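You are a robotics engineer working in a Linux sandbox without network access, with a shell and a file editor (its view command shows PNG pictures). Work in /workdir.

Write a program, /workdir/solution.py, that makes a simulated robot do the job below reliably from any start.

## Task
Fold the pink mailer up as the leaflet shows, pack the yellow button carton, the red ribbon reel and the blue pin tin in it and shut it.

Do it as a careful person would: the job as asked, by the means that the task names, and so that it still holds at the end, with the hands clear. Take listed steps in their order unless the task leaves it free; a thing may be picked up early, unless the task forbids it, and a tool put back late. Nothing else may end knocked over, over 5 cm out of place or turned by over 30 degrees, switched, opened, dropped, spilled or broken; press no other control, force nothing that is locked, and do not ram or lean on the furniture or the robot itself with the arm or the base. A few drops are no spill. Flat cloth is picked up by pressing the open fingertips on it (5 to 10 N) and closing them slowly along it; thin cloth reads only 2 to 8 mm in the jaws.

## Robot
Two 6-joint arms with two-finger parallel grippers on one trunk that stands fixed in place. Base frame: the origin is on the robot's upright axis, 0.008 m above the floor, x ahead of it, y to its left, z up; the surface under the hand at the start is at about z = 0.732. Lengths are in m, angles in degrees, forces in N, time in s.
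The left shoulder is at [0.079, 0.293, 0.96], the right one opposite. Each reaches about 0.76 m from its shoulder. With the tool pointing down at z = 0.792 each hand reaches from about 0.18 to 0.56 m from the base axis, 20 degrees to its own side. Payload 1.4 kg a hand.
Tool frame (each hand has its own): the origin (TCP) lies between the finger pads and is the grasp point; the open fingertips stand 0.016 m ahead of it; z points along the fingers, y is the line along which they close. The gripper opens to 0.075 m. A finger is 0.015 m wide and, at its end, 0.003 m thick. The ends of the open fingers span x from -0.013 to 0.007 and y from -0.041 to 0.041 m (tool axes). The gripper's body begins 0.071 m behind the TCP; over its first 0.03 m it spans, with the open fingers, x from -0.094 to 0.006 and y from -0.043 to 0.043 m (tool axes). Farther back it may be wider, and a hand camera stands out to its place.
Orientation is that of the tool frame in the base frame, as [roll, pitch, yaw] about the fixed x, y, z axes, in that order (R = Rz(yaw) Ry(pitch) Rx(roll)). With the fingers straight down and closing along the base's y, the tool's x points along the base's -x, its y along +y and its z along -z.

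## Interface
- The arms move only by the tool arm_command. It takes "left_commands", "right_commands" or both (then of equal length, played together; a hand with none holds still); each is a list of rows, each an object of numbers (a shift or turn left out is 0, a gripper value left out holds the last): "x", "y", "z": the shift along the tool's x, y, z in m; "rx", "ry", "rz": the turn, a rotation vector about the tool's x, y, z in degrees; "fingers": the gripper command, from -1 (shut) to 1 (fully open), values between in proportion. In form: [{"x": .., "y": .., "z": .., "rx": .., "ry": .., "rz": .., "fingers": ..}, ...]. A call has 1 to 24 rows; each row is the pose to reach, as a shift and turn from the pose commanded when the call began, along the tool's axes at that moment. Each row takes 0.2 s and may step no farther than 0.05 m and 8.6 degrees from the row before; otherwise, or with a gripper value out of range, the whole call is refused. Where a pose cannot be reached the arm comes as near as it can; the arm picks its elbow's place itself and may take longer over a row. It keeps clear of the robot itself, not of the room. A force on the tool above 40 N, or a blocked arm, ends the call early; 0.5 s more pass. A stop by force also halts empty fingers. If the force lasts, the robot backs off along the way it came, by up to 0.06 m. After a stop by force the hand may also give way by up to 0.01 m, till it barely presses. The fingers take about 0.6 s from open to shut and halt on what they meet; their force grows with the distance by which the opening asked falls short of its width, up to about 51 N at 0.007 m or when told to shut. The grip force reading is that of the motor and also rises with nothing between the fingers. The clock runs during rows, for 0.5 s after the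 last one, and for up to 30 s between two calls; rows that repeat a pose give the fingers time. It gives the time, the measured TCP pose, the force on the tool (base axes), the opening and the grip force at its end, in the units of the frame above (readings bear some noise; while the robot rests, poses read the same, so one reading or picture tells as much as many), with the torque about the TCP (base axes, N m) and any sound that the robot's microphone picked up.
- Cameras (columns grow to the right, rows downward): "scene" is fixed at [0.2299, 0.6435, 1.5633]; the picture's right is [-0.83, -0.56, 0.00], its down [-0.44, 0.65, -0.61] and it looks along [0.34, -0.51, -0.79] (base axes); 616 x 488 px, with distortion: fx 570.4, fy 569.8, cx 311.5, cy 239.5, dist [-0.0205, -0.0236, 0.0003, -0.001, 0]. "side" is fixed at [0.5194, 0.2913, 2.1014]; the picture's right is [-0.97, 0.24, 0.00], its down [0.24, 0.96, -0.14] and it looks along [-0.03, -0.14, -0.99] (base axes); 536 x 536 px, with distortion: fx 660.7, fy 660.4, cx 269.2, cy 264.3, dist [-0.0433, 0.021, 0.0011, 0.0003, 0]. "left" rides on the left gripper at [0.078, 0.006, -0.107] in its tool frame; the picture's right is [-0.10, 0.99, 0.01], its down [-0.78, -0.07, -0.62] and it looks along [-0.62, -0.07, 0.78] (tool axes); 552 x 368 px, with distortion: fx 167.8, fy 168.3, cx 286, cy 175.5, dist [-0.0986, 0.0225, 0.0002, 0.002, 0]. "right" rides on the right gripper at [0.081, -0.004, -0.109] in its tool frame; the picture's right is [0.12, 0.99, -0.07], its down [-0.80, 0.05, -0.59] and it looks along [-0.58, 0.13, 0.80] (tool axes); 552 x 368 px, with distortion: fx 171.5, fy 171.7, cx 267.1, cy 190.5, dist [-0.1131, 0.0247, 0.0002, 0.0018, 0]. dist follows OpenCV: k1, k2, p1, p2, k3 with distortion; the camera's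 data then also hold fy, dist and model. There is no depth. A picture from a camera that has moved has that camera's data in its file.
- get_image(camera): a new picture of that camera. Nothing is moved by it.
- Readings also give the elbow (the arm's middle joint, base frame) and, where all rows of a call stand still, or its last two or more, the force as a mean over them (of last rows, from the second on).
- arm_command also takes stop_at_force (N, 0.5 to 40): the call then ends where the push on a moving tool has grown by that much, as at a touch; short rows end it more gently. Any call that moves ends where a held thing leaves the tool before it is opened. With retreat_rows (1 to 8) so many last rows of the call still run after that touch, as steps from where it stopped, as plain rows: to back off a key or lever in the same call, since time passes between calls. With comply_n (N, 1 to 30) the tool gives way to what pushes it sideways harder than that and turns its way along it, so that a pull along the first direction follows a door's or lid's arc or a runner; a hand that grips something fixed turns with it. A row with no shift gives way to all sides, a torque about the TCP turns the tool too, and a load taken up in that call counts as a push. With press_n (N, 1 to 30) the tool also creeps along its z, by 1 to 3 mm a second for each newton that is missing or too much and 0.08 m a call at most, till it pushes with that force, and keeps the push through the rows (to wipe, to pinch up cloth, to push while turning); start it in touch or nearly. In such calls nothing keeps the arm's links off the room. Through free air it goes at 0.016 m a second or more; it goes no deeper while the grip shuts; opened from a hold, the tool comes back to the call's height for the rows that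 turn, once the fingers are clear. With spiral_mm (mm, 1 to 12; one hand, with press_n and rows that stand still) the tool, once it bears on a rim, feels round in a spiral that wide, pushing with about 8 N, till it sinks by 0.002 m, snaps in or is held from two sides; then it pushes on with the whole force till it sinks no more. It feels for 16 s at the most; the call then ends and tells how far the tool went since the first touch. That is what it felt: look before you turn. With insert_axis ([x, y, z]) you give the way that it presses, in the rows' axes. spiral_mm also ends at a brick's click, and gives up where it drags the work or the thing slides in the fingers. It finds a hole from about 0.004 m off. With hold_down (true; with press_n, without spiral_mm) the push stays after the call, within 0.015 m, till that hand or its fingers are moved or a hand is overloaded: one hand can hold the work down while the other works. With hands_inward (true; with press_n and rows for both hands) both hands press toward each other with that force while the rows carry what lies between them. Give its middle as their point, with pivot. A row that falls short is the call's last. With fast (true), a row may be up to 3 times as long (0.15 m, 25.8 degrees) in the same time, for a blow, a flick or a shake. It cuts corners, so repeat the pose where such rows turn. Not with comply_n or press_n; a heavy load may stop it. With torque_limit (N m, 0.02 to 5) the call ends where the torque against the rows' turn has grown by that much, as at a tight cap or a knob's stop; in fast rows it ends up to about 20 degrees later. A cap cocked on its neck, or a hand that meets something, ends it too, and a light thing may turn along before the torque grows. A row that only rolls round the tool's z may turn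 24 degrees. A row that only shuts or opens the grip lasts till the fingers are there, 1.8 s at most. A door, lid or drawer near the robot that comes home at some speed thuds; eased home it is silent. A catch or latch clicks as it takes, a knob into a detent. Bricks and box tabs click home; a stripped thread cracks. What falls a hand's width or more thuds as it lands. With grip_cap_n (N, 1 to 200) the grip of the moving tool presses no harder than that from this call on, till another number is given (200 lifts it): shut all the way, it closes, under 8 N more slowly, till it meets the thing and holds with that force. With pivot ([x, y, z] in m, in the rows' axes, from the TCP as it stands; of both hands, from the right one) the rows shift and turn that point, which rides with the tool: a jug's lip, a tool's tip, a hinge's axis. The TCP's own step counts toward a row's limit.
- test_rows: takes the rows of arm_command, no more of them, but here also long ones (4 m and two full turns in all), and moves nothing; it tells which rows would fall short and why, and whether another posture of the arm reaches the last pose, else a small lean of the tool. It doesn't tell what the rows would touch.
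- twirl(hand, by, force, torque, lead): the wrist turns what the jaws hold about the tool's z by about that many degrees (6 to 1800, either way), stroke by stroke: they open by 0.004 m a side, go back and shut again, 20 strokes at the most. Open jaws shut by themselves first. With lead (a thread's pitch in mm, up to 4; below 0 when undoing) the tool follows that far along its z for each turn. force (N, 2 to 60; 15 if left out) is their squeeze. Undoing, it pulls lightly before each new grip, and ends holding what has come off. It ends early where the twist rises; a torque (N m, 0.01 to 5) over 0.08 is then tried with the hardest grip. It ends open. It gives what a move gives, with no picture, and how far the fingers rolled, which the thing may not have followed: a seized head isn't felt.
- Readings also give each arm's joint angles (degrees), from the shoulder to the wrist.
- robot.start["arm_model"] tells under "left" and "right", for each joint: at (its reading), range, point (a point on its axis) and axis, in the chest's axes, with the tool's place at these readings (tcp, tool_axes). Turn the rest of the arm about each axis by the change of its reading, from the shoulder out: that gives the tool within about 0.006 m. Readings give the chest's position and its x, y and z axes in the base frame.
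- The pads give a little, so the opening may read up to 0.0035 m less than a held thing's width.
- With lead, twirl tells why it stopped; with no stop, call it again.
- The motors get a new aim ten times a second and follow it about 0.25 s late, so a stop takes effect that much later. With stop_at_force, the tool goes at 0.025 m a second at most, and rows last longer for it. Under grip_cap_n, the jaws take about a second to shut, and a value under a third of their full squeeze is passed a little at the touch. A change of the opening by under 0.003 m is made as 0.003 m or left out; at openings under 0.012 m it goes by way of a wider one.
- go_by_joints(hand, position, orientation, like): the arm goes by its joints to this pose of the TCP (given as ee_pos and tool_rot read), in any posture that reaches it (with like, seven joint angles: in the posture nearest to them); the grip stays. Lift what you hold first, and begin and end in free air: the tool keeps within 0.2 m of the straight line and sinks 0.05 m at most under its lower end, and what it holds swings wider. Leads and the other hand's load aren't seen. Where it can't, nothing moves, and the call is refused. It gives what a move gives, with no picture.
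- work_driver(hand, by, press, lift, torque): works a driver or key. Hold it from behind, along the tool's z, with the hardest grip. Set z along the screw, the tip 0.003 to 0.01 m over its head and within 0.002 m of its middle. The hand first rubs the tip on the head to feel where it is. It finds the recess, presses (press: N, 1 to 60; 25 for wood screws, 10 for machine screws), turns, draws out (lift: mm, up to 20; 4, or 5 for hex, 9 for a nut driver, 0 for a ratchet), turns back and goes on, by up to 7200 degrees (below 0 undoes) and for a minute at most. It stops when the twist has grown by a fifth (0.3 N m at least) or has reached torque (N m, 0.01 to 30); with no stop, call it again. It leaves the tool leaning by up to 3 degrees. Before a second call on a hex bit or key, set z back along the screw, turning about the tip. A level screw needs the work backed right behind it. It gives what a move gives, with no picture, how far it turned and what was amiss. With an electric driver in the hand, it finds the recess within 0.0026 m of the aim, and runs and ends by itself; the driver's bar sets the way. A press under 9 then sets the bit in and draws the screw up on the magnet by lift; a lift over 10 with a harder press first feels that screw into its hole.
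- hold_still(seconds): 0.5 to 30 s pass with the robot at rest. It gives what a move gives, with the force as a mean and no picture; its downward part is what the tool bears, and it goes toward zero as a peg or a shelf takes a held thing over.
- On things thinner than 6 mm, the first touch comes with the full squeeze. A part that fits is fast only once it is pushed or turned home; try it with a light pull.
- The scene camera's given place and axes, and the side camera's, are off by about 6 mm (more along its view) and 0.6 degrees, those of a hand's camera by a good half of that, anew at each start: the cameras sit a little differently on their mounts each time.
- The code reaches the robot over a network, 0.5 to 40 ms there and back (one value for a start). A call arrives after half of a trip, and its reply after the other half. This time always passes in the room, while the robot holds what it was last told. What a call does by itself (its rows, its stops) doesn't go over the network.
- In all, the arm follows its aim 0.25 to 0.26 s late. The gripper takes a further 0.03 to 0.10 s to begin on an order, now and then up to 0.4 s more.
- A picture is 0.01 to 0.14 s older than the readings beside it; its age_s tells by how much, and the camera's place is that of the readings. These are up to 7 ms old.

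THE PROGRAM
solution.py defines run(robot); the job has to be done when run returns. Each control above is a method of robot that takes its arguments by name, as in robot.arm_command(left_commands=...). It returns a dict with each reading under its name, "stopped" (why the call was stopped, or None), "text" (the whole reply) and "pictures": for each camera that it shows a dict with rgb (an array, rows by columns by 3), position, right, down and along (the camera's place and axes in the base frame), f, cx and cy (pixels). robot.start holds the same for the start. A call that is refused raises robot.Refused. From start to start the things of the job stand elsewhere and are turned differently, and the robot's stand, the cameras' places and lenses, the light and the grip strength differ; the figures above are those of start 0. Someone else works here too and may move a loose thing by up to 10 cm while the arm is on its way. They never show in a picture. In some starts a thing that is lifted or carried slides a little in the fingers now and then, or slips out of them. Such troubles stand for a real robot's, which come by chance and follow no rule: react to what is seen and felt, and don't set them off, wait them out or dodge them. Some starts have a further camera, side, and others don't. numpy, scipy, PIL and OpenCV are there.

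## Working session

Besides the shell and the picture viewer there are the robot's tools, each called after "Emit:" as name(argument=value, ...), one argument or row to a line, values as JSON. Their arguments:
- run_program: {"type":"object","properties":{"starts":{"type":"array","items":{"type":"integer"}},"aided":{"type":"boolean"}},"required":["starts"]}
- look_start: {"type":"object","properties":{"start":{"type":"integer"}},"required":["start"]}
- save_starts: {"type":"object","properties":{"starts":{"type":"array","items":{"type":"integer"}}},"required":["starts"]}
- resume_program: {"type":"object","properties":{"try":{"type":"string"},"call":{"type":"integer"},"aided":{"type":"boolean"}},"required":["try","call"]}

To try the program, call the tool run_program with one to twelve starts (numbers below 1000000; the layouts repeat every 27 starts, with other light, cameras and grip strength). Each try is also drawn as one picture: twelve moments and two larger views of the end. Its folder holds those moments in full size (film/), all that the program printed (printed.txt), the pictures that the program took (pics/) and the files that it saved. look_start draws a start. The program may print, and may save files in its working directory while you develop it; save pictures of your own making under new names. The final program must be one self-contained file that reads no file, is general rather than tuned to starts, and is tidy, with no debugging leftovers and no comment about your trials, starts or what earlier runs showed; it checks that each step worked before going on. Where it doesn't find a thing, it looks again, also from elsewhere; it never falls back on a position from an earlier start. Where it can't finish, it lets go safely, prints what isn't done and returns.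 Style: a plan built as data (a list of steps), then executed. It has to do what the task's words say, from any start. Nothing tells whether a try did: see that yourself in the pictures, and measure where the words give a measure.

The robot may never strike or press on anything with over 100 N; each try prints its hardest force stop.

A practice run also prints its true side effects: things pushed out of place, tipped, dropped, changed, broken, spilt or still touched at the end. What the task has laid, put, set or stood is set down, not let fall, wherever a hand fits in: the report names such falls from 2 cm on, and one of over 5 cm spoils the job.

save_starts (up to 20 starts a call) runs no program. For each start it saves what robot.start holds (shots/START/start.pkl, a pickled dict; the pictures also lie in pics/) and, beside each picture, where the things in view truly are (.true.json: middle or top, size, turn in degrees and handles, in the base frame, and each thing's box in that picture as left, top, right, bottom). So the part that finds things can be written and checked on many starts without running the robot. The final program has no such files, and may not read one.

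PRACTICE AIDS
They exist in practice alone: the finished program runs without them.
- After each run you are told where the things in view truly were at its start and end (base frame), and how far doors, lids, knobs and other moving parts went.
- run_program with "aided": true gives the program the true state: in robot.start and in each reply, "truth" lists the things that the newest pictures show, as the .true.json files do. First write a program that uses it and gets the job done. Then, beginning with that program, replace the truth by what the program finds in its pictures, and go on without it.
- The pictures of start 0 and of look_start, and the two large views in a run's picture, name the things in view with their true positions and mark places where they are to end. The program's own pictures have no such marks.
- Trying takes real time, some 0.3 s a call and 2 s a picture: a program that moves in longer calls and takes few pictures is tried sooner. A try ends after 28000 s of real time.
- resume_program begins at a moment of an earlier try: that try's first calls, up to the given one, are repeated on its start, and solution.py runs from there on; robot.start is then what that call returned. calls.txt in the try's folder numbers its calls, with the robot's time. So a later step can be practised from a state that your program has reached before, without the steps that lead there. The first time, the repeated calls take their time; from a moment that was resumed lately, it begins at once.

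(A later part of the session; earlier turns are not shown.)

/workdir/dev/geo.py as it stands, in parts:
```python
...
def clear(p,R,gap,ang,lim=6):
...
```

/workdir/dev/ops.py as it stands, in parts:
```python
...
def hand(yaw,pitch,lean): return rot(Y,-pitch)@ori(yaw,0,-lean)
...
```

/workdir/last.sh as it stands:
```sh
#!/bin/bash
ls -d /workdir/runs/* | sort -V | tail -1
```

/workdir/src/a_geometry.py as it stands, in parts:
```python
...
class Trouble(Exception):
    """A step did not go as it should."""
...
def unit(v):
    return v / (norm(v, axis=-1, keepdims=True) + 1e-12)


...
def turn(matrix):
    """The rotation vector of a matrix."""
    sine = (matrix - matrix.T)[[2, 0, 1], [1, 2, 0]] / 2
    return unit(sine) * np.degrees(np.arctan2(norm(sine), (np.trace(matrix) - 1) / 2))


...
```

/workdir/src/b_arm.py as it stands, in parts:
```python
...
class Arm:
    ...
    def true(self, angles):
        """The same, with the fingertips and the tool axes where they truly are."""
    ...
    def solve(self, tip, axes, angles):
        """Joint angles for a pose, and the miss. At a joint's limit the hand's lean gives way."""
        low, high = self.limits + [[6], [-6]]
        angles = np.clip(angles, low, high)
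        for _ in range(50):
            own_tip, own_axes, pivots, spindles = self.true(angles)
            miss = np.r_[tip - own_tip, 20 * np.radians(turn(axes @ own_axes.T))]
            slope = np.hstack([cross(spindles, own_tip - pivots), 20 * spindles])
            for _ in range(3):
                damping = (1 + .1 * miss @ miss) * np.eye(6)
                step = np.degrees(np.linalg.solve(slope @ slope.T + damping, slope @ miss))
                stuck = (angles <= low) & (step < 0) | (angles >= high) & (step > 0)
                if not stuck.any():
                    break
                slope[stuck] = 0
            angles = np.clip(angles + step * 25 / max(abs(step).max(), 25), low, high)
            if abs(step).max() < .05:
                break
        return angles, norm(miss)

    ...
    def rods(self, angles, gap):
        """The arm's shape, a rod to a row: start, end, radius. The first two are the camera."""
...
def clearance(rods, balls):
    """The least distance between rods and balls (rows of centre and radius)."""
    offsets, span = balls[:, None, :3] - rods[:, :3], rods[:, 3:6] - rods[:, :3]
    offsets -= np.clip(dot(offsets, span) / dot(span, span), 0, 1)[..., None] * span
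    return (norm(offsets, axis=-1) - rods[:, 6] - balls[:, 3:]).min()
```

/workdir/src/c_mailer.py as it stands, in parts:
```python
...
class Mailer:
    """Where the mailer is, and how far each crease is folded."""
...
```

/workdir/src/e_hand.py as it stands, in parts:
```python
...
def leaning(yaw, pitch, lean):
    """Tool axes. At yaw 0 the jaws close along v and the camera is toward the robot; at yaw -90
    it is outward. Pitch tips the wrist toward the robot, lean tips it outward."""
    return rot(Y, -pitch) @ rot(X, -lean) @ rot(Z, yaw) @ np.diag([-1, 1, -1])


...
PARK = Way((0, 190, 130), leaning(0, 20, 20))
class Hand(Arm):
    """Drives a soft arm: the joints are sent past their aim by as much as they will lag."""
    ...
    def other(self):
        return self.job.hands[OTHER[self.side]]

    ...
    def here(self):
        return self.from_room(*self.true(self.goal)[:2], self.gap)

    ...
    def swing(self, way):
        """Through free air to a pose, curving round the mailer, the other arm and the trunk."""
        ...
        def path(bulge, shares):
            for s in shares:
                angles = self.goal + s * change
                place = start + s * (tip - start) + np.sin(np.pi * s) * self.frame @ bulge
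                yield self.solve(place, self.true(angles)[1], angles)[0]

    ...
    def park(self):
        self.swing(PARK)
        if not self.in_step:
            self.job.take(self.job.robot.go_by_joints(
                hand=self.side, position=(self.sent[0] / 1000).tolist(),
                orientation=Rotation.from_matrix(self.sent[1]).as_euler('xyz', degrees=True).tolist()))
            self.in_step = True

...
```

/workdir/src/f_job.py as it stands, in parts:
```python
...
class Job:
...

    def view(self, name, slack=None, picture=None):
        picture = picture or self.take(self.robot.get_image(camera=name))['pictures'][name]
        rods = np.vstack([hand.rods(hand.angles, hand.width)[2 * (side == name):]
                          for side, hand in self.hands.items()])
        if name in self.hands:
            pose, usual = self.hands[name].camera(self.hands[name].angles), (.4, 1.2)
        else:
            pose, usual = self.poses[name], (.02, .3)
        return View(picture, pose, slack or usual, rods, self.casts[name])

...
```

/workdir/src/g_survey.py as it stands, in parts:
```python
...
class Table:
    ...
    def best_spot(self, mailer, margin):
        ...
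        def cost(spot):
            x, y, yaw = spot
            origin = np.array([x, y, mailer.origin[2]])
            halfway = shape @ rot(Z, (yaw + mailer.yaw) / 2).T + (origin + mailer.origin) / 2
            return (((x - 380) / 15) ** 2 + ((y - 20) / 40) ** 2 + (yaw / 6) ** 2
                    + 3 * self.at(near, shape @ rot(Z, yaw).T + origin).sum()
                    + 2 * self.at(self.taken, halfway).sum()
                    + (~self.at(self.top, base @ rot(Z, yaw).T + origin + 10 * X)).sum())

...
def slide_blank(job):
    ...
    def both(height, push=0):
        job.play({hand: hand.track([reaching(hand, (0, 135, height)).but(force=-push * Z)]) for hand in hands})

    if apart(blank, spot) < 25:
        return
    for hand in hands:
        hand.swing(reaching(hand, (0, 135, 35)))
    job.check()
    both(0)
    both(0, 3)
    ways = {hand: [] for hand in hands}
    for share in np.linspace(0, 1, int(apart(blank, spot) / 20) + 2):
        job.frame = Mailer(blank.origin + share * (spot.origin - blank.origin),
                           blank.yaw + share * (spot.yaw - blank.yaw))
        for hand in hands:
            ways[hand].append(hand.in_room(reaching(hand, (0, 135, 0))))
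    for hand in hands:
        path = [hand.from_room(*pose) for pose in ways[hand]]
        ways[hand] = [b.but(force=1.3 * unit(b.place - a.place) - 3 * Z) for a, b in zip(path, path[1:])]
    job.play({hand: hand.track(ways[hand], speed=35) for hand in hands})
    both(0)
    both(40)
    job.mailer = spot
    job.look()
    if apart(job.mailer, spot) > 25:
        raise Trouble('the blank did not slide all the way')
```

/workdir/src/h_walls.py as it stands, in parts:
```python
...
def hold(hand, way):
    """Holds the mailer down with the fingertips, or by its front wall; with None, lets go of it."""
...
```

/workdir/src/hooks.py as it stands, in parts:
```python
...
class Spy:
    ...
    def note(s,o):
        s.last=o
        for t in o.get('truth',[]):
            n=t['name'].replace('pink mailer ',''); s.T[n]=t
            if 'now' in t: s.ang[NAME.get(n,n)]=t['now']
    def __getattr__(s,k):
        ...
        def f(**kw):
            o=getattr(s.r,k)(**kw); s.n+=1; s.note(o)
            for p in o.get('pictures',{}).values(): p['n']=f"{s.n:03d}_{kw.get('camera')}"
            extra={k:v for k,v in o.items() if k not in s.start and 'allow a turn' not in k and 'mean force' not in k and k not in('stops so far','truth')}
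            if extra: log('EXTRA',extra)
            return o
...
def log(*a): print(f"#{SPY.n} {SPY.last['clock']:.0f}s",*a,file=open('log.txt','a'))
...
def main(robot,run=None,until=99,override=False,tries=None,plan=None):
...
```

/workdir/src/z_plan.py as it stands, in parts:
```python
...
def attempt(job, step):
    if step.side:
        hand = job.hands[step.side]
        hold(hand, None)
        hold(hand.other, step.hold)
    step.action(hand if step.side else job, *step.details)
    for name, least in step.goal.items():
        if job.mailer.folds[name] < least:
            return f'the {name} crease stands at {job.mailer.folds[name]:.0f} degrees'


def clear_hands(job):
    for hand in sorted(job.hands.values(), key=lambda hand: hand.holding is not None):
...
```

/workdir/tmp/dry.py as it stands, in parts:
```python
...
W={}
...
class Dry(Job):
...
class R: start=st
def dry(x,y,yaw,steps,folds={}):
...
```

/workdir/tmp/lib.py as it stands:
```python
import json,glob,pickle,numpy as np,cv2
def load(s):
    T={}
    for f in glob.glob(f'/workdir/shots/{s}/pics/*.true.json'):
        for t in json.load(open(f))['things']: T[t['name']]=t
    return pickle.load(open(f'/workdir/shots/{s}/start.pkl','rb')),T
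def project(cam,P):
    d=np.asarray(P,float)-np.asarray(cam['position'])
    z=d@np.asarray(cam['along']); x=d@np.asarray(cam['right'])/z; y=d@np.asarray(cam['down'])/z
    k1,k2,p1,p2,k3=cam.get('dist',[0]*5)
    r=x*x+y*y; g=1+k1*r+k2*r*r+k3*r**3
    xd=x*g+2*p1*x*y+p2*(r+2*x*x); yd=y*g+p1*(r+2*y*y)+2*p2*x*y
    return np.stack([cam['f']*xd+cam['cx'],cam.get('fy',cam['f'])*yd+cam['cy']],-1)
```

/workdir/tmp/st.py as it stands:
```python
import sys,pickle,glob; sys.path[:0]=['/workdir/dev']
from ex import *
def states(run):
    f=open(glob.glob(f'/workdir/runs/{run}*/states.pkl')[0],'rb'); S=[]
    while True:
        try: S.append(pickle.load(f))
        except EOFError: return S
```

```bash
cd /workdir && sed -i 's/^TRUNK = .*/TRUNK = np.array([(x, y, 832, 20) for x in (110, 150) for y in range(-400, 401, 25)])/' src/e_hand.py && python3 - <<'E'
import sys; sys.path[:0]=['/workdir/tmp','/workdir/dev','/workdir/src']
from st import states
from lib import load
import z_plan as P, numpy as np
st,T=load(7); A={h:P.Arm(st,h) for h in P.HANDS}
for a in A.values(): a.errors['tilt']*=0
import glob
for f in sorted(glob.glob('runs/*/log.txt')):
    t=open(f).read()
    if 'would meet' not in t: continue
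    try: S=states(f[5:8])
    except Exception: continue
    for d in S:
        k=[v for k,v in d['last'].items() if 'out of reach' in k]
        if not k: continue
        r={h:A[h].rods(d['arm'][h].goal+d['arm'][h].load,0) for h in A}; b=r['right']; B=np.vstack([np.c_[b[:,:3]*s+b[:,3:6]*(1-s),b[:,6]] for s in np.linspace(0,1,6)])
        print(f[5:8],k[0][-62:],[round(P.clearance(x,P.TRUNK)) for x in r.values()],round(P.clearance(r['left'],B)))
for n in('070','080','084','088'):
    m=[]
    for d in states(n):
        r={h:A[h].rods(d['arm'][h].goal+d['arm'][h].load,0) for h in A}; b=r['right']; B=np.vstack([np.c_[b[:,:3]*s+b[:,3:6]*(1-s),b[:,6]] for s in np.linspace(0,1,6)])
        m.append([round(P.clearance(x,P.TRUNK)) for x in r.values()]+[round(P.clearance(r['left'],B))])
    print(n,np.min(m,0),d['origin']*1000)
E
OMP_NUM_THREADS=1 python3 tmp/dry.py 2 15 "product((360,385,410),(60,150,220),(-5,5,15))" | tail -n +2
```

```text
(360, 60, -5) 4:rT+2 11:arms-4 13:arms-14
(360, 60, 5) 11:arms-14 13:arms-10
(360, 60, 15) 11:lT-34,arms-13 13:arms+3
(360, 150, -5) 4:rT+1 5:lJ4-7 9:rJ6-11 10:lJ4-6 13:arms+2
(360, 150, 5) 11:arms+1 13:arms-4
(360, 150, 15) 11:lT-35,arms-7 13:arms-2
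(360, 220, -5) 4:rT+2 5:lJ3-8,lJ4-14 8:rJ6-8 9:rJ6-16 10:lJ4-13
(360, 220, 5) 5:lJ4-7 9:rJ6-5 10:lJ4-6
(360, 220, 15) 8:rJ34-5,rJ-8,rJ3-5
(385, 60, -5) 5:lJ3-4 11:arms+0 13:arms-9
(385, 60, 5) 11:arms-9 13:arms-5
(385, 60, 15) 11:lT-18,arms-8 13:arms+6
(385, 150, -5) 5:lJ3-9,lJ-4,lJ4-10 9:rJ6-9 10:lJ4-8 13:arms+6
(385, 150, 5) 11:arms+4 13:arms+0
(385, 150, 15) 8:rJ3-4,rJ34-56,rJ-7,rZ-1 11:lT-12,arms-2 13:arms+3
(385, 220, -5) 5:lJ3-10,lJ-7,lJ34-4,lJ4-16 6:lJ4-4 8:rJ6-7 9:rJ6-14 10:lJ4-15
(385, 220, 5) 5:lJ4-9 9:rJ6-3 10:lJ4-8
(385, 220, 15) 8:rJ-12,rJ3-16,rZ+3,rJ34-21
(410, 60, -5) 5:lJ3-11,lJ-8,lJ4-6 10:lJ4-5 11:arms+3 13:arms-4
(410, 60, 5) 11:arms-4 13:arms+0
(410, 60, 15) 8:rJ4-4,rJ34-7,rJ-6,rZ+4 11:arms-3
(410, 150, -5) 5:lJ-9,lJ3-8,lJ34-4,lJ4-13 9:rJ6-7 10:lJ4-11
(410, 150, 5) 5:lJ4-4 10:lJ4-3 11:arms+7 13:arms+5
(410, 150, 15) 8:rJ-12,rJ3-20,rJ34-41 11:arms+2 13:arms+7
(410, 220, -5) 5:lJ-12,lJ3-12,lJ34-13,lJ4-19 6:lJ4-8 8:rJ6-5 9:rJ6-12 10:lJ4-17 13:rJ3-4,rJ34-5
(410, 220, 5) 5:lJ3-10,lJ-6,lJ4-11 8:rJ-3,rJ3-12,rZ-24 10:lJ4-10 13:rJ3-5
(410, 220, 15) 5:lJ4-3 8:rJ-12,rJ3-17,rZ+1Traceback (most recent call last):
  File "<stdin>", line 16, in <module>
AttributeError: 'Arm' object has no attribute 'load'. Did you mean: 'lead'?
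```

```bash
cd /workdir && python3 - <<'E'
s=open('/workdir/src/b_arm.py').read()
s=s.replace("low, high = self.limits + [[6], [-6]]","low, high = self.limits[0] + 6, self.limits[1] - (6, 6, 25, 6, 6, 6)")
open('/workdir/src/b_arm.py','w').write(s)
s=open('/workdir/src/g_survey.py').read()
s=s.replace("((x - 380) / 15) ** 2 + ((y - 20) / 40) ** 2 + (yaw / 6) ** 2","((x - 375) / 12) ** 2 + ((y - 100) / 25) ** 2 + ((yaw - 5) / 3) ** 2")
open('/workdir/src/g_survey.py','w').write(s)
E
OMP_NUM_THREADS=1 python3 tmp/dry.py 2 15 "product((385,420),(150,220),(5,10))" | tail -n +2
cat > solution.py <<'E'
import sys; sys.path[:0]=['/workdir/src']
import hooks
def run(robot): hooks.main(robot,until=4,override=True,tries=2)
E
```

```text
(385, 150, 5) 11:arms+4 13:arms+0
(385, 150, 10) 8:rJ34-55,rZ-31 11:arms+0 13:arms+1
(385, 220, 5) 5:lJ4-9 9:rJ6-3 10:lJ4-8
(385, 220, 10) 5:lJ4-5 8:rJ3-9,rJ-5,rZ-1 10:lJ4-4
(420, 150, 5) 5:lJ-3,lJ3-3,lJ4-5 10:lJ4-4 13:arms+6
(420, 150, 10) 8:rJ3-10,rJ-7,rZ-18,rJ34-50,rJ346-37 11:arms+5 13:arms+7
(420, 220, 5) 5:lJ3-11,lJ-7,lJ4-12 8:rJ3-17,rJ34-28 10:lJ4-11 13:rJ3-3
(420, 220, 10) 5:lJ3-8,lJ-3,lJ4-8 8:rJ-12,rJ3-14,rJ34-14 10:lJ4-7 13:rJ3-7
```

Emit:
run_program(
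  starts=[20],
  aided=true,
)

```text
start 20: the program crashed; ended at 0 s after 1 calls; force stops 0; side effects: none; picture: runs/089_start20/film.png
truly, at the start (base frame, m): pink mailer middle [0.413, 0.133, 0.744], turned -131.0 degrees; yellow button carton middle [0.419, -0.159, 0.76], turned 112.0 degrees; pink mailer inside top [0.416, 0.13, 0.745], turned -131.0 degrees; red ribbon reel middle [0.278, -0.122, 0.76], turned -49.0 degrees; blue pin tin middle [0.351, -0.122, 0.76], turned -105.0 degrees; notions board middle [0.353, -0.135, 0.747], turned -105.0 degrees; pink mailer right front ear middle [0.27, 0.103, 0.744], turned to -0.0 degrees (shut 90.0, open 0.0); pink mailer front wall middle [0.344, 0.192, 0.744], turned to 0.0 degrees (shut 90.0, open 0.0); pink mailer right outer wall middle [0.332, 0.038, 0.744], turned to -0.0 degrees (shut 90.0, open 0.0); pink mailer right wall top middle [0.309, 0.012, 0.744], turned to 0.0 degrees (shut 90.0, open 0.0); pink mailer right inner wall middle [0.287, -0.014, 0.744], turned to 0.0 degrees (shut 90.0, open 0.0); pink mailer right back ear middle [0.405, -0.013, 0.744], turned to 0.0 degrees (shut 90.0, open 0.0); pink mailer right lid wing middle [0.481, -0.064, 0.744], turned to 0.0 degrees (shut 90.0, open 0.0); pink mailer back wall middle [0.482, 0.074, 0.744], turned to -0.0 degrees (shut 90.0, open 0.0); pink mailer left front ear middle [0.421, 0.279, 0.744], turned to -0.0 degrees (shut 90.0, open 0.0); pink mailer left outer wall middle [0.494, 0.228, 0.744], turned to -0.0 degrees (shut 90.0, open 0.0)
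truly, at the end (base frame, m): pink mailer middle [0.413, 0.133, 0.744], turned -131.0 degrees; yellow button carton middle [0.419, -0.159, 0.76], turned 112.0 degrees; pink mailer inside top [0.416, 0.13, 0.745], turned -131.0 degrees; red ribbon reel middle [0.278, -0.122, 0.76], turned -49.0 degrees; blue pin tin middle [0.351, -0.122, 0.76], turned -105.0 degrees; notions board middle [0.353, -0.135, 0.747], turned -105.0 degrees; pink mailer right front ear middle [0.27, 0.103, 0.744], turned to -0.0 degrees (shut 90.0, open 0.0); pink mailer front wall middle [0.344, 0.192, 0.744], turned to 0.0 degrees (shut 90.0, open 0.0); pink mailer right outer wall middle [0.332, 0.038, 0.744], turned to -0.0 degrees (shut 90.0, open 0.0); pink mailer right wall top middle [0.309, 0.012, 0.744], turned to 0.0 degrees (shut 90.0, open 0.0); pink mailer right inner wall middle [0.287, -0.014, 0.744], turned to 0.0 degrees (shut 90.0, open 0.0); pink mailer right back ear middle [0.405, -0.013, 0.744], turned to 0.0 degrees (shut 90.0, open 0.0); pink mailer right lid wing middle [0.481, -0.064, 0.744], turned to 0.0 degrees (shut 90.0, open 0.0); pink mailer back wall middle [0.482, 0.074, 0.744], turned to -0.0 degrees (shut 90.0, open 0.0); pink mailer left front ear middle [0.421, 0.279, 0.744], turned to -0.0 degrees (shut 90.0, open 0.0); pink mailer left outer wall middle [0.494, 0.228, 0.744], turned to -0.0 degrees (shut 90.0, open 0.0)
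truly, parts that move: pink mailer right front ear turns from 90 (shut) to 0 (open) degrees: -0 at the start, -0 to -0 on the way, -0 at the end; pink mailer front wall turns from 90 (shut) to 0 (open) degrees: 0 at the start, 0 to 0 on the way, 0 at the end; pink mailer right outer wall turns from 90 (shut) to 0 (open) degrees: -0 at the start, -0 to -0 on the way, -0 at the end; pink mailer right wall top turns from 90 (shut) to 0 (open) degrees: 0 at the start, 0 to 0 on the way, 0 at the end; pink mailer right inner wall turns from 90 (shut) to 0 (open) degrees: 0 at the start, 0 to 0 on the way, 0 at the end; pink mailer right back ear turns from 90 (shut) to 0 (open) degrees: 0 at the start, 0 to 0 on the way, 0 at the end; pink mailer right lid wing turns from 90 (shut) to 0 (open) degrees: 0 at the start, 0 to 0 on the way, 0 at the end; pink mailer back wall turns from 90 (shut) to 0 (open) degrees: -0 at the start, -0 to -0 on the way, -0 at the end
ure or self.take(self.robot.get_image(camera=name))['pictures'][name]
                                   ~~~~~~~~~~~~~~~~~~~~^^^^^^^^^^^^^
  File "/workdir/src/hooks.py", line 25, in f
    if extra: log('EXTRA',extra)
              ~~~^^^^^^^^^^^^^^^
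  File "/workdir/src/hooks.py", line 29, in log
    def log(*a): print(f"#{SPY.n} {SPY.last['clock']:.0f}s",*a,file=open('log.txt','a'))
                                   ~~~~~~~~^^^^^^^^^
KeyError: 'clock'

During handling of the above exception, another exception occurred:

Traceback (most recent call last):
  File "/workdir/src/hooks.py", line 92, in main
    if Zp.carry_out(job,step): log('GAVE UP'); break
       ~~~~~~~~~~~~^^^^^^^^^^
  File "/workdir/src/z_plan.py", line 59, in carry_out
    amiss = attempt(job, step)
  File "/workdir/src/hooks.py", line 68, in attempt
    log(f'[{PLAN.index(step) if step in PLAN else ""}]',step.action.__name__,step.side or '',*[d for d in step.details if isinstance(d,str)],'FAIL '+r if r else 'ok',f0(np.r_[m.origin[:2],m.yaw]) if m else '',*[f'{short(k)}={v:.0f}' for k,v in SPY.ang.items() if abs(v-a0.get(k,0))>2.5])
    ~~~^^^^^^^^^^^^^^^^^^^^^^^^^^^^^^^^^^^^^^^^^^^^^^^^^^^^^^^^^^^^^^^^^^^^^^^^^^^^^^^^^^^^^^^^^^^^^^^^^^^^^^^^^^^^^^^^^^^^^^^^^^^^^^^^^^^^^^^^^^^^^^^^^^^^^^^^^^^^^^^^^^^^^^^^^^^^^^^^^^^^^^^^^^^^^^^^^^^^^^^^^^^^^^^^^^^^^^^^^^^^^^^^^^^^^^^^^^^^^^^^^^^^^^^^^^^^^^^^^^^^^^^^^^^^^^^^^^^^^^^^
  File "/workdir/src/hooks.py", line 29, in log
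    def log(*a): print(f"#{SPY.n} {SPY.last['clock']:.0f}s",*a,file=open('log.txt','a'))
                                   ~~~~~~~~^^^^^^^^^
KeyError: 'clock'

During handling of the above exception, another exception occurred:

Traceback (most recent call last):
  File "solution.py", line 3, in run
    def run(robot): hooks.main(robot,until=4,override=True,tries=2)
                    ~~~~~~~~~~^^^^^^^^^^^^^^^^^^^^^^^^^^^^^^^^^^^^^
  File "/workdir/src/hooks.py", line 94, in main
    except Exception: log('CRASH',traceback.format_exc()[-700:])
                      ~~~^^^^^^^^^^^^^^^^^^^^^^^^^^^^^^^^^^^^^^^
  File "/workdir/src/hooks.py", line 29, in log
    def log(*a): print(f"#{SPY.n} {SPY.last['clock']:.0f}s",*a,file=open('log.txt','a'))
                                   ~~~~~~~~^^^^^^^^^
KeyError: 'clock'
```

```bash
cd /workdir && sed -i "s/picture = picture or self.take(self.robot.get_image(camera=name))\['pictures'\]\[name\]/picture = self.robot.get_image(camera=name)['pictures'][name]/; s/def view(self, name, slack=None, picture=None)/def view(self, name, slack=None)/" src/f_job.py && sed -i "s/        s.last=o$/        if 'clock' in o: s.last=o/" src/hooks.py && cd tmp && python3 - <<'E'
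from dry import *
import traceback
n=[0]
def reach(s,tip,axes,q0):
    q,m=s.solve(tip,axes,q0); p,R,_,_=s.true(q); e=norm(turn(R@axes.T))
    if e>2 and n[0]<9: n[0]+=1; print(q0.round(),q.round(),round(e),round(m,1),[f.lineno for f in traceback.extract_stack() if 'walls' in f.filename])
    return q
Hand.reach=reach
dry(385,150,10,[8])
E
```

```text
[24. 92.  8. 80. 59. 71.] [25. 93.  8. 82. 59. 70.] 3 0.9 [129]
[25. 93.  8. 82. 59. 70.] [24. 93.  8. 82. 56. 65.] 7 2.6 [129]
[24. 93.  8. 82. 56. 65.] [24. 94.  8. 82. 52. 59.] 14 5.4 [129]
[24. 94.  8. 82. 52. 59.] [24. 95.  8. 82. 50. 56.] 8 3.2 [129]
[24. 95.  8. 82. 50. 56.] [24. 96.  8. 82. 47. 54.] 17 6.4 [129]
[24. 96.  8. 82. 47. 54.] [24. 96.  8. 82. 45. 51.] 25 9.5 [129]
[24. 96.  8. 82. 45. 51.] [24. 97.  8. 82. 44. 50.] 8 3.0 [129]
[24. 97.  8. 82. 44. 50.] [24. 97.  8. 82. 43. 50.] 16 5.9 [129]
[24. 97.  8. 82. 43. 50.] [24. 97.  8. 82. 42. 49.] 23 8.9 [129]
```

```bash
cd /workdir && sed -i "s/low, high = self.limits\[0\] + 6, self.limits\[1\] - (6, 6, 25, 6, 6, 6)/low, high = self.limits[0] + (6, 6, 25, 6, 6, 6), self.limits[1] - 6/" src/b_arm.py && OMP_NUM_THREADS=1 python3 tmp/dry.py 2 15 "product((385,420),(150,220),(5,10))" | tail -n +2; cd tmp; python3 - <<'E'
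from dry import *
j=Dry(R); j.mailer=j.frame=Mailer(np.array([370,60,740.]),0)
for x,y in((370,60),(410,120)):
  j.mailer=j.frame=Mailer(np.array([x,y,740.]),0)
  for h in j.hands.values(): h.swing(PARK.but((0,50,60)))
  for s,h in j.hands.items():
    for p in SIGHTS+FAR_SIGHTS[s]:
        W.clear(); h.swing(Way(p[:3],leaning(*p[3:]),75))
        if W: print(x,p,W)
    h.swing(PARK.but((0,50,60)))
E
```

```text
(385, 150, 5) 11:arms+4 13:arms+0
(385, 150, 10) 11:arms+0 13:arms+1
(385, 220, 5) 5:lJ4-9 9:rJ6-3 10:lJ4-8
(385, 220, 10) 5:lJ4-5 8:rJ-8 10:lJ4-4
(420, 150, 5) 5:lJ-4,lJ4-5 8:rJ-3 10:lJ4-4 13:arms+6
(420, 150, 10) 8:rJ-9 11:arms+5 13:arms+7
(420, 220, 5) 5:lJ-9,lJ4-12 8:rJ-9 10:lJ4-11 13:rJ-4
(420, 220, 10) 5:lJ-5,lJ4-8 8:rJ-15 10:lJ4-7 13:rJ-4
410 (0, 130, 190, 0, 0, 0) {'rJ4': -7}
410 (60, 90, 100, -90, 5, 0) {'rJ': -6}
```

Emit:
run_program(
  starts=[20],
  aided=true,
)

```text
start 20: the program ran to its end; ended at 139 s after 122 calls; force stops 0; side effects: none; picture: runs/090_start20/film.png
truly, at the start (base frame, m): pink mailer middle [0.413, 0.133, 0.744], turned -131.0 degrees; yellow button carton middle [0.419, -0.159, 0.76], turned 112.0 degrees; pink mailer inside top [0.416, 0.13, 0.745], turned -131.0 degrees; red ribbon reel middle [0.278, -0.122, 0.76], turned -49.0 degrees; blue pin tin middle [0.351, -0.122, 0.76], turned -105.0 degrees; notions board middle [0.353, -0.135, 0.747], turned -105.0 degrees; pink mailer right front ear middle [0.27, 0.103, 0.744], turned to -0.0 degrees (shut 90.0, open 0.0); pink mailer front wall middle [0.344, 0.192, 0.744], turned to 0.0 degrees (shut 90.0, open 0.0); pink mailer right outer wall middle [0.332, 0.038, 0.744], turned to -0.0 degrees (shut 90.0, open 0.0); pink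 mailer right wall top middle [0.309, 0.012, 0.744], turned to 0.0 degrees (shut 90.0, open 0.0); pink mailer right inner wall middle [0.287, -0.014, 0.744], turned to 0.0 degrees (shut 90.0, open 0.0); pink mailer right back ear middle [0.405, -0.013, 0.744], turned to 0.0 degrees (shut 90.0, open 0.0); pink mailer right lid wing middle [0.481, -0.064, 0.744], turned to 0.0 degrees (shut 90.0, open 0.0); pink mailer back wall middle [0.482, 0.074, 0.744], turned to -0.0 degrees (shut 90.0, open 0.0); pink mailer left front ear middle [0.421, 0.279, 0.744], turned to -0.0 degrees (shut 90.0, open 0.0); pink mailer left outer wall middle [0.494, 0.228, 0.744], turned to -0.0 degrees (shut 90.0, open 0.0)
truly, at the end (base frame, m): pink mailer middle [0.408, 0.166, 0.744], turned -99.0 degrees; yellow button carton middle [0.419, -0.159, 0.76], turned 112.0 degrees; pink mailer inside top [0.412, 0.165, 0.745], turned -99.0 degrees; red ribbon reel middle [0.278, -0.122, 0.76], turned -49.0 degrees; blue pin tin middle [0.351, -0.122, 0.76], turned -105.0 degrees; pink mailer right inner wall middle [0.377, -0.026, 0.744], turned to -0.0 degrees (shut 90.0, open 0.0); pink mailer left inner wall middle [0.439, 0.357, 0.744], turned to 0.0 degrees (shut 90.0, open 0.0); pink mailer right wall top middle [0.382, 0.008, 0.744], turned to 0.1 degrees (shut 90.0, open 0.0); pink mailer left wall top middle [0.433, 0.324, 0.744], turned to 0.1 degrees (shut 90.0, open 0.0); pink mailer right outer wall middle [0.388, 0.042, 0.744], turned to -0.0 degrees (shut 90.0, open 0.0); pink mailer left outer wall middle [0.428, 0.289, 0.744], turned to -0.0 degrees (shut 90.0, open 0.0); notions board middle [0.353, -0.135, 0.747], turned -105.0 degrees; pink mailer right front ear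 middle [0.301, 0.065, 0.744], turned to 0.0 degrees (shut 90.0, open 0.0); pink mailer left front ear middle [0.338, 0.295, 0.744], turned to -0.0 degrees (shut 90.0, open 0.0); pink mailer right back ear middle [0.477, 0.037, 0.744], turned to 0.0 degrees (shut 90.0, open 0.0); pink mailer left back ear middle [0.514, 0.266, 0.744], turned to 0.0 degrees (shut 90.0, open 0.0)
truly, parts that move: pink mailer right front ear turns from 90 (shut) to 0 (open) degrees: -0 at the start, -0 to -0 on the way, 0 at the end; pink mailer front wall turns from 90 (shut) to 0 (open) degrees: 0 at the start, 0 to 0 on the way, 0 at the end; pink mailer right outer wall turns from 90 (shut) to 0 (open) degrees: -0 at the start, -0 to -0 on the way, -0 at the end; pink mailer right wall top turns from 90 (shut) to 0 (open) degrees: 0 at the start, 0 to 0.1 on the way, 0.1 at the end; pink mailer right inner wall turns from 90 (shut) to 0 (open) degrees: 0 at the start, 0 to 0 on the way, -0 at the end; pink mailer right back ear turns from 90 (shut) to 0 (open) degrees: 0 at the start, 0 to 0 on the way, 0 at the end; pink mailer right lid wing turns from 90 (shut) to 0 (open) degrees: 0 at the start, 0 to 0 on the way, 0 at the end; pink mailer back wall turns from 90 (shut) to 0 (open) degrees: -0 at the start, -0 to -0 on the way, -0 at the end
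slide the blank within reach: the blank did not slide all the way
slide the blank within reach: the blank did not slide all the way
```

```bash
cd /workdir && cut -c1-250 $(./last.sh)/log.txt | tail -40
```

```text
#53 62s EXTRA {'taken': ''}
#55 64s EXTRA {'taken': ''}
#57 66s EXTRA {'taken': ''}
#59 68s EXTRA {'taken': ''}
#61 70s EXTRA {'taken': ''}
#63 73s EXTRA {'taken': ''}
#65 76s EXTRA {'taken': ''}
#67 78s EXTRA {'taken': ''}
#69 80s EXTRA {'taken': ''}
#71 82s EXTRA {'taken': ''}
#73 84s EXTRA {'taken': ''}
#75 87s EXTRA {'taken': ''}
#77 89s EXTRA {'taken': ''}
#79 91s EXTRA {'taken': ''}
#80 91s EXTRA {'taken': ''}
#81 91s EXTRA {'taken': ''}
#82 91s EXTRA {'taken': ''}
#83 91s EXTRA {'taken': ''}
#84 91s EXTRA {'taken': ''}
#84 91s [0] calibrate  ok 407,131,-41
#87 98s EXTRA {'taken': ''}
#88 98s EXTRA {'taken': ''}
#89 98s EXTRA {'taken': ''}
#90 98s EXTRA {'taken': ''}
#96 108s EXTRA {'taken': ''}
#97 108s EXTRA {'taken': ''}
#98 108s EXTRA {'taken': ''}
#99 108s EXTRA {'taken': ''}
#99 108s [1] slide_blank  FAIL Trouble('the blank did not slide all the way')['slide_blank:159'] 405,155,-20
#106 122s EXTRA {'taken': ''}
#107 122s EXTRA {'taken': ''}
#108 122s EXTRA {'taken': ''}
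#109 122s EXTRA {'taken': ''}
#115 130s EXTRA {'taken': ''}
#116 130s EXTRA {'taken': ''}
#117 130s EXTRA {'taken': ''}
#118 130s EXTRA {'taken': ''}
#118 130s [1] slide_blank  FAIL Trouble('the blank did not slide all the way')['slide_blank:159'] 402,164,-9
#122 139s GAVE UP
#122 139s end real 183 cpu 15
```

```bash
cd /workdir && sed -i "s/'stops so far','truth'/'stops so far','truth','taken'/" src/hooks.py; grep -v taken $(./last.sh)/log.txt; tail -19 $(./last.sh)/moves.txt | head -15; ls $(./last.sh)/pics | tail -3
```

```text
#84 91s [0] calibrate  ok 407,131,-41
#99 108s [1] slide_blank  FAIL Trouble('the blank did not slide all the way')['slide_blank:159'] 405,155,-20
#118 130s [1] slide_blank  FAIL Trouble('the blank did not slide all the way')['slide_blank:159'] 402,164,-9
#122 139s GAVE UP
#122 139s end real 183 cpu 15
#92 both:135 l 0,135,0 e0,-0,0 f-0,0,-3 g0 r 1,137,1 e1,2,1 f-0,-0,-4 g0 c0,-0,0,0 
#93 slide_blank:153 l -1,136,-1 e-1,1,-1 f-1,1,-2 g0 r 6,132,1 e6,-3,1 f1,0,-2 g0 c25,-7,0,-24 
#94 both:135 l -0,138,1 e-0,3,1 f-0,-2,-0 g0 r 6,131,2 e6,-4,2 f-1,1,0 g0 c25,-7,0,-24 
#95 both:135 l -1,138,41 e-1,3,1 f0,-2,-1 g0 r 2,135,41 e2,0,1 f-0,-0,-0 g0 c25,-7,0,-24 
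#100 - l -95,116,135 e2,4,1 f0,-2,-1 g0 c0,-0,0,0 
#101 - l -3,190,129 e-3,-0,-1 f-0,-0,1 g0 c0,-0,0,0 
#102 - r 21,156,132 e4,0,3 f-1,-1,-1 g0 c0,-0,0,0 
#103 - r -0,193,127 e-0,3,-3 f-1,0,1 g0 c0,-0,0,0 
#104 slide_blank:140 l 0,131,36 e0,-4,1 f-0,2,-1 g0 c0,-0,0,0 
#105 slide_blank:140 r -2,134,37 e-2,-1,2 f1,0,-1 g0 c0,-0,0,0 
#110 both:135 l 0,132,-0 e0,-3,-0 f-0,2,-0 g0 r -3,135,1 e-3,0,1 f1,0,-1 g0 c0,-0,0,0 
#111 both:135 l 0,133,-1 e0,-2,-1 f-0,1,-3 g0 r -3,136,1 e-3,1,1 f1,0,-4 g0 c0,-0,0,0 
#112 slide_blank:153 l -2,137,-1 e-2,2,-1 f-1,-1,-2 g0 r 3,132,1 e3,-3,1 f1,-0,-3 g0 c22,2,0,-13 
#113 both:135 l -2,138,-1 e-2,3,-1 f-0,-2,1 g0 r 2,131,1 e2,-4,1 f-1,-0,0 g0 c22,2,0,-13 
#114 both:135 l -0,138,40 e-0,3,0 f-0,-2,-0 g0 r 1,132,42 e1,-3,2 f-1,-0,-0 g0 c22,2,0,-13 
135_left.png
136_side.json
136_side.png
```

```bash
cd /workdir && python3 - <<'E'
s=open('/workdir/src/g_survey.py').read()
s=s.replace("both(0, 3)","both(0, 7)").replace("1.3 * unit(b.place - a.place) - 3 * Z","2.8 * unit(b.place - a.place) - 7 * Z")
s=s.replace("raise Trouble('the blank did not slide all the way')","return 'the blank did not slide all the way'")
open('/workdir/src/g_survey.py','w').write(s)
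s=open('/workdir/src/z_plan.py').read()
s=s.replace("    step.action(hand if step.side else job, *step.details)\n","    amiss = step.action(hand if step.side else job, *step.details)\n").replace("""degrees'

""","""degrees'
    return amiss

""",1)
s=s.replace("""        hold(hand.other, step.hold)
""","""        hold(hand.other, step.hold)
        if not step.hold:
            hand.other.park()
""")
open('/workdir/src/z_plan.py','w').write(s)
s=open('/workdir/src/e_hand.py').read()
s=s.replace("""        self.swing(PARK)
""","""        if norm(self.here().place - PARK.place) > 15:
            self.swing(PARK)
""")
open('/workdir/src/e_hand.py','w').write(s)
s=open('/workdir/src/hooks.py').read()
s=s.replace("""p['n']=f"{s.n:03d}_{kw.get('camera')}\"""","""p['n']=s.k; s.k+=1""").replace("s.n=0; s.T={}","s.n=s.k=0; s.T={}")
open('/workdir/src/hooks.py','w').write(s)
E
sed -i 's/until=4,override=True,tries=2/override=True,tries=3/' solution.py; OMP_NUM_THREADS=1 python3 tmp/dry.py 2 15 "[(385,150,5)]" | tail -1
cat > logs.sh <<'E'
#!/bin/bash
# logs.sh N [grep pattern]: logs of the last N runs
cd /workdir; for d in $(ls -d runs/[0-9]* | sort | tail -${1:-1}); do echo "== $d"; grep -E "${2:-.}" $d/log.txt | cut -c1-${3:-170}; done; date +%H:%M
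E
chmod +x logs.sh
```

```text
(385, 150, 5) 11:arms+4 13:arms+0
```

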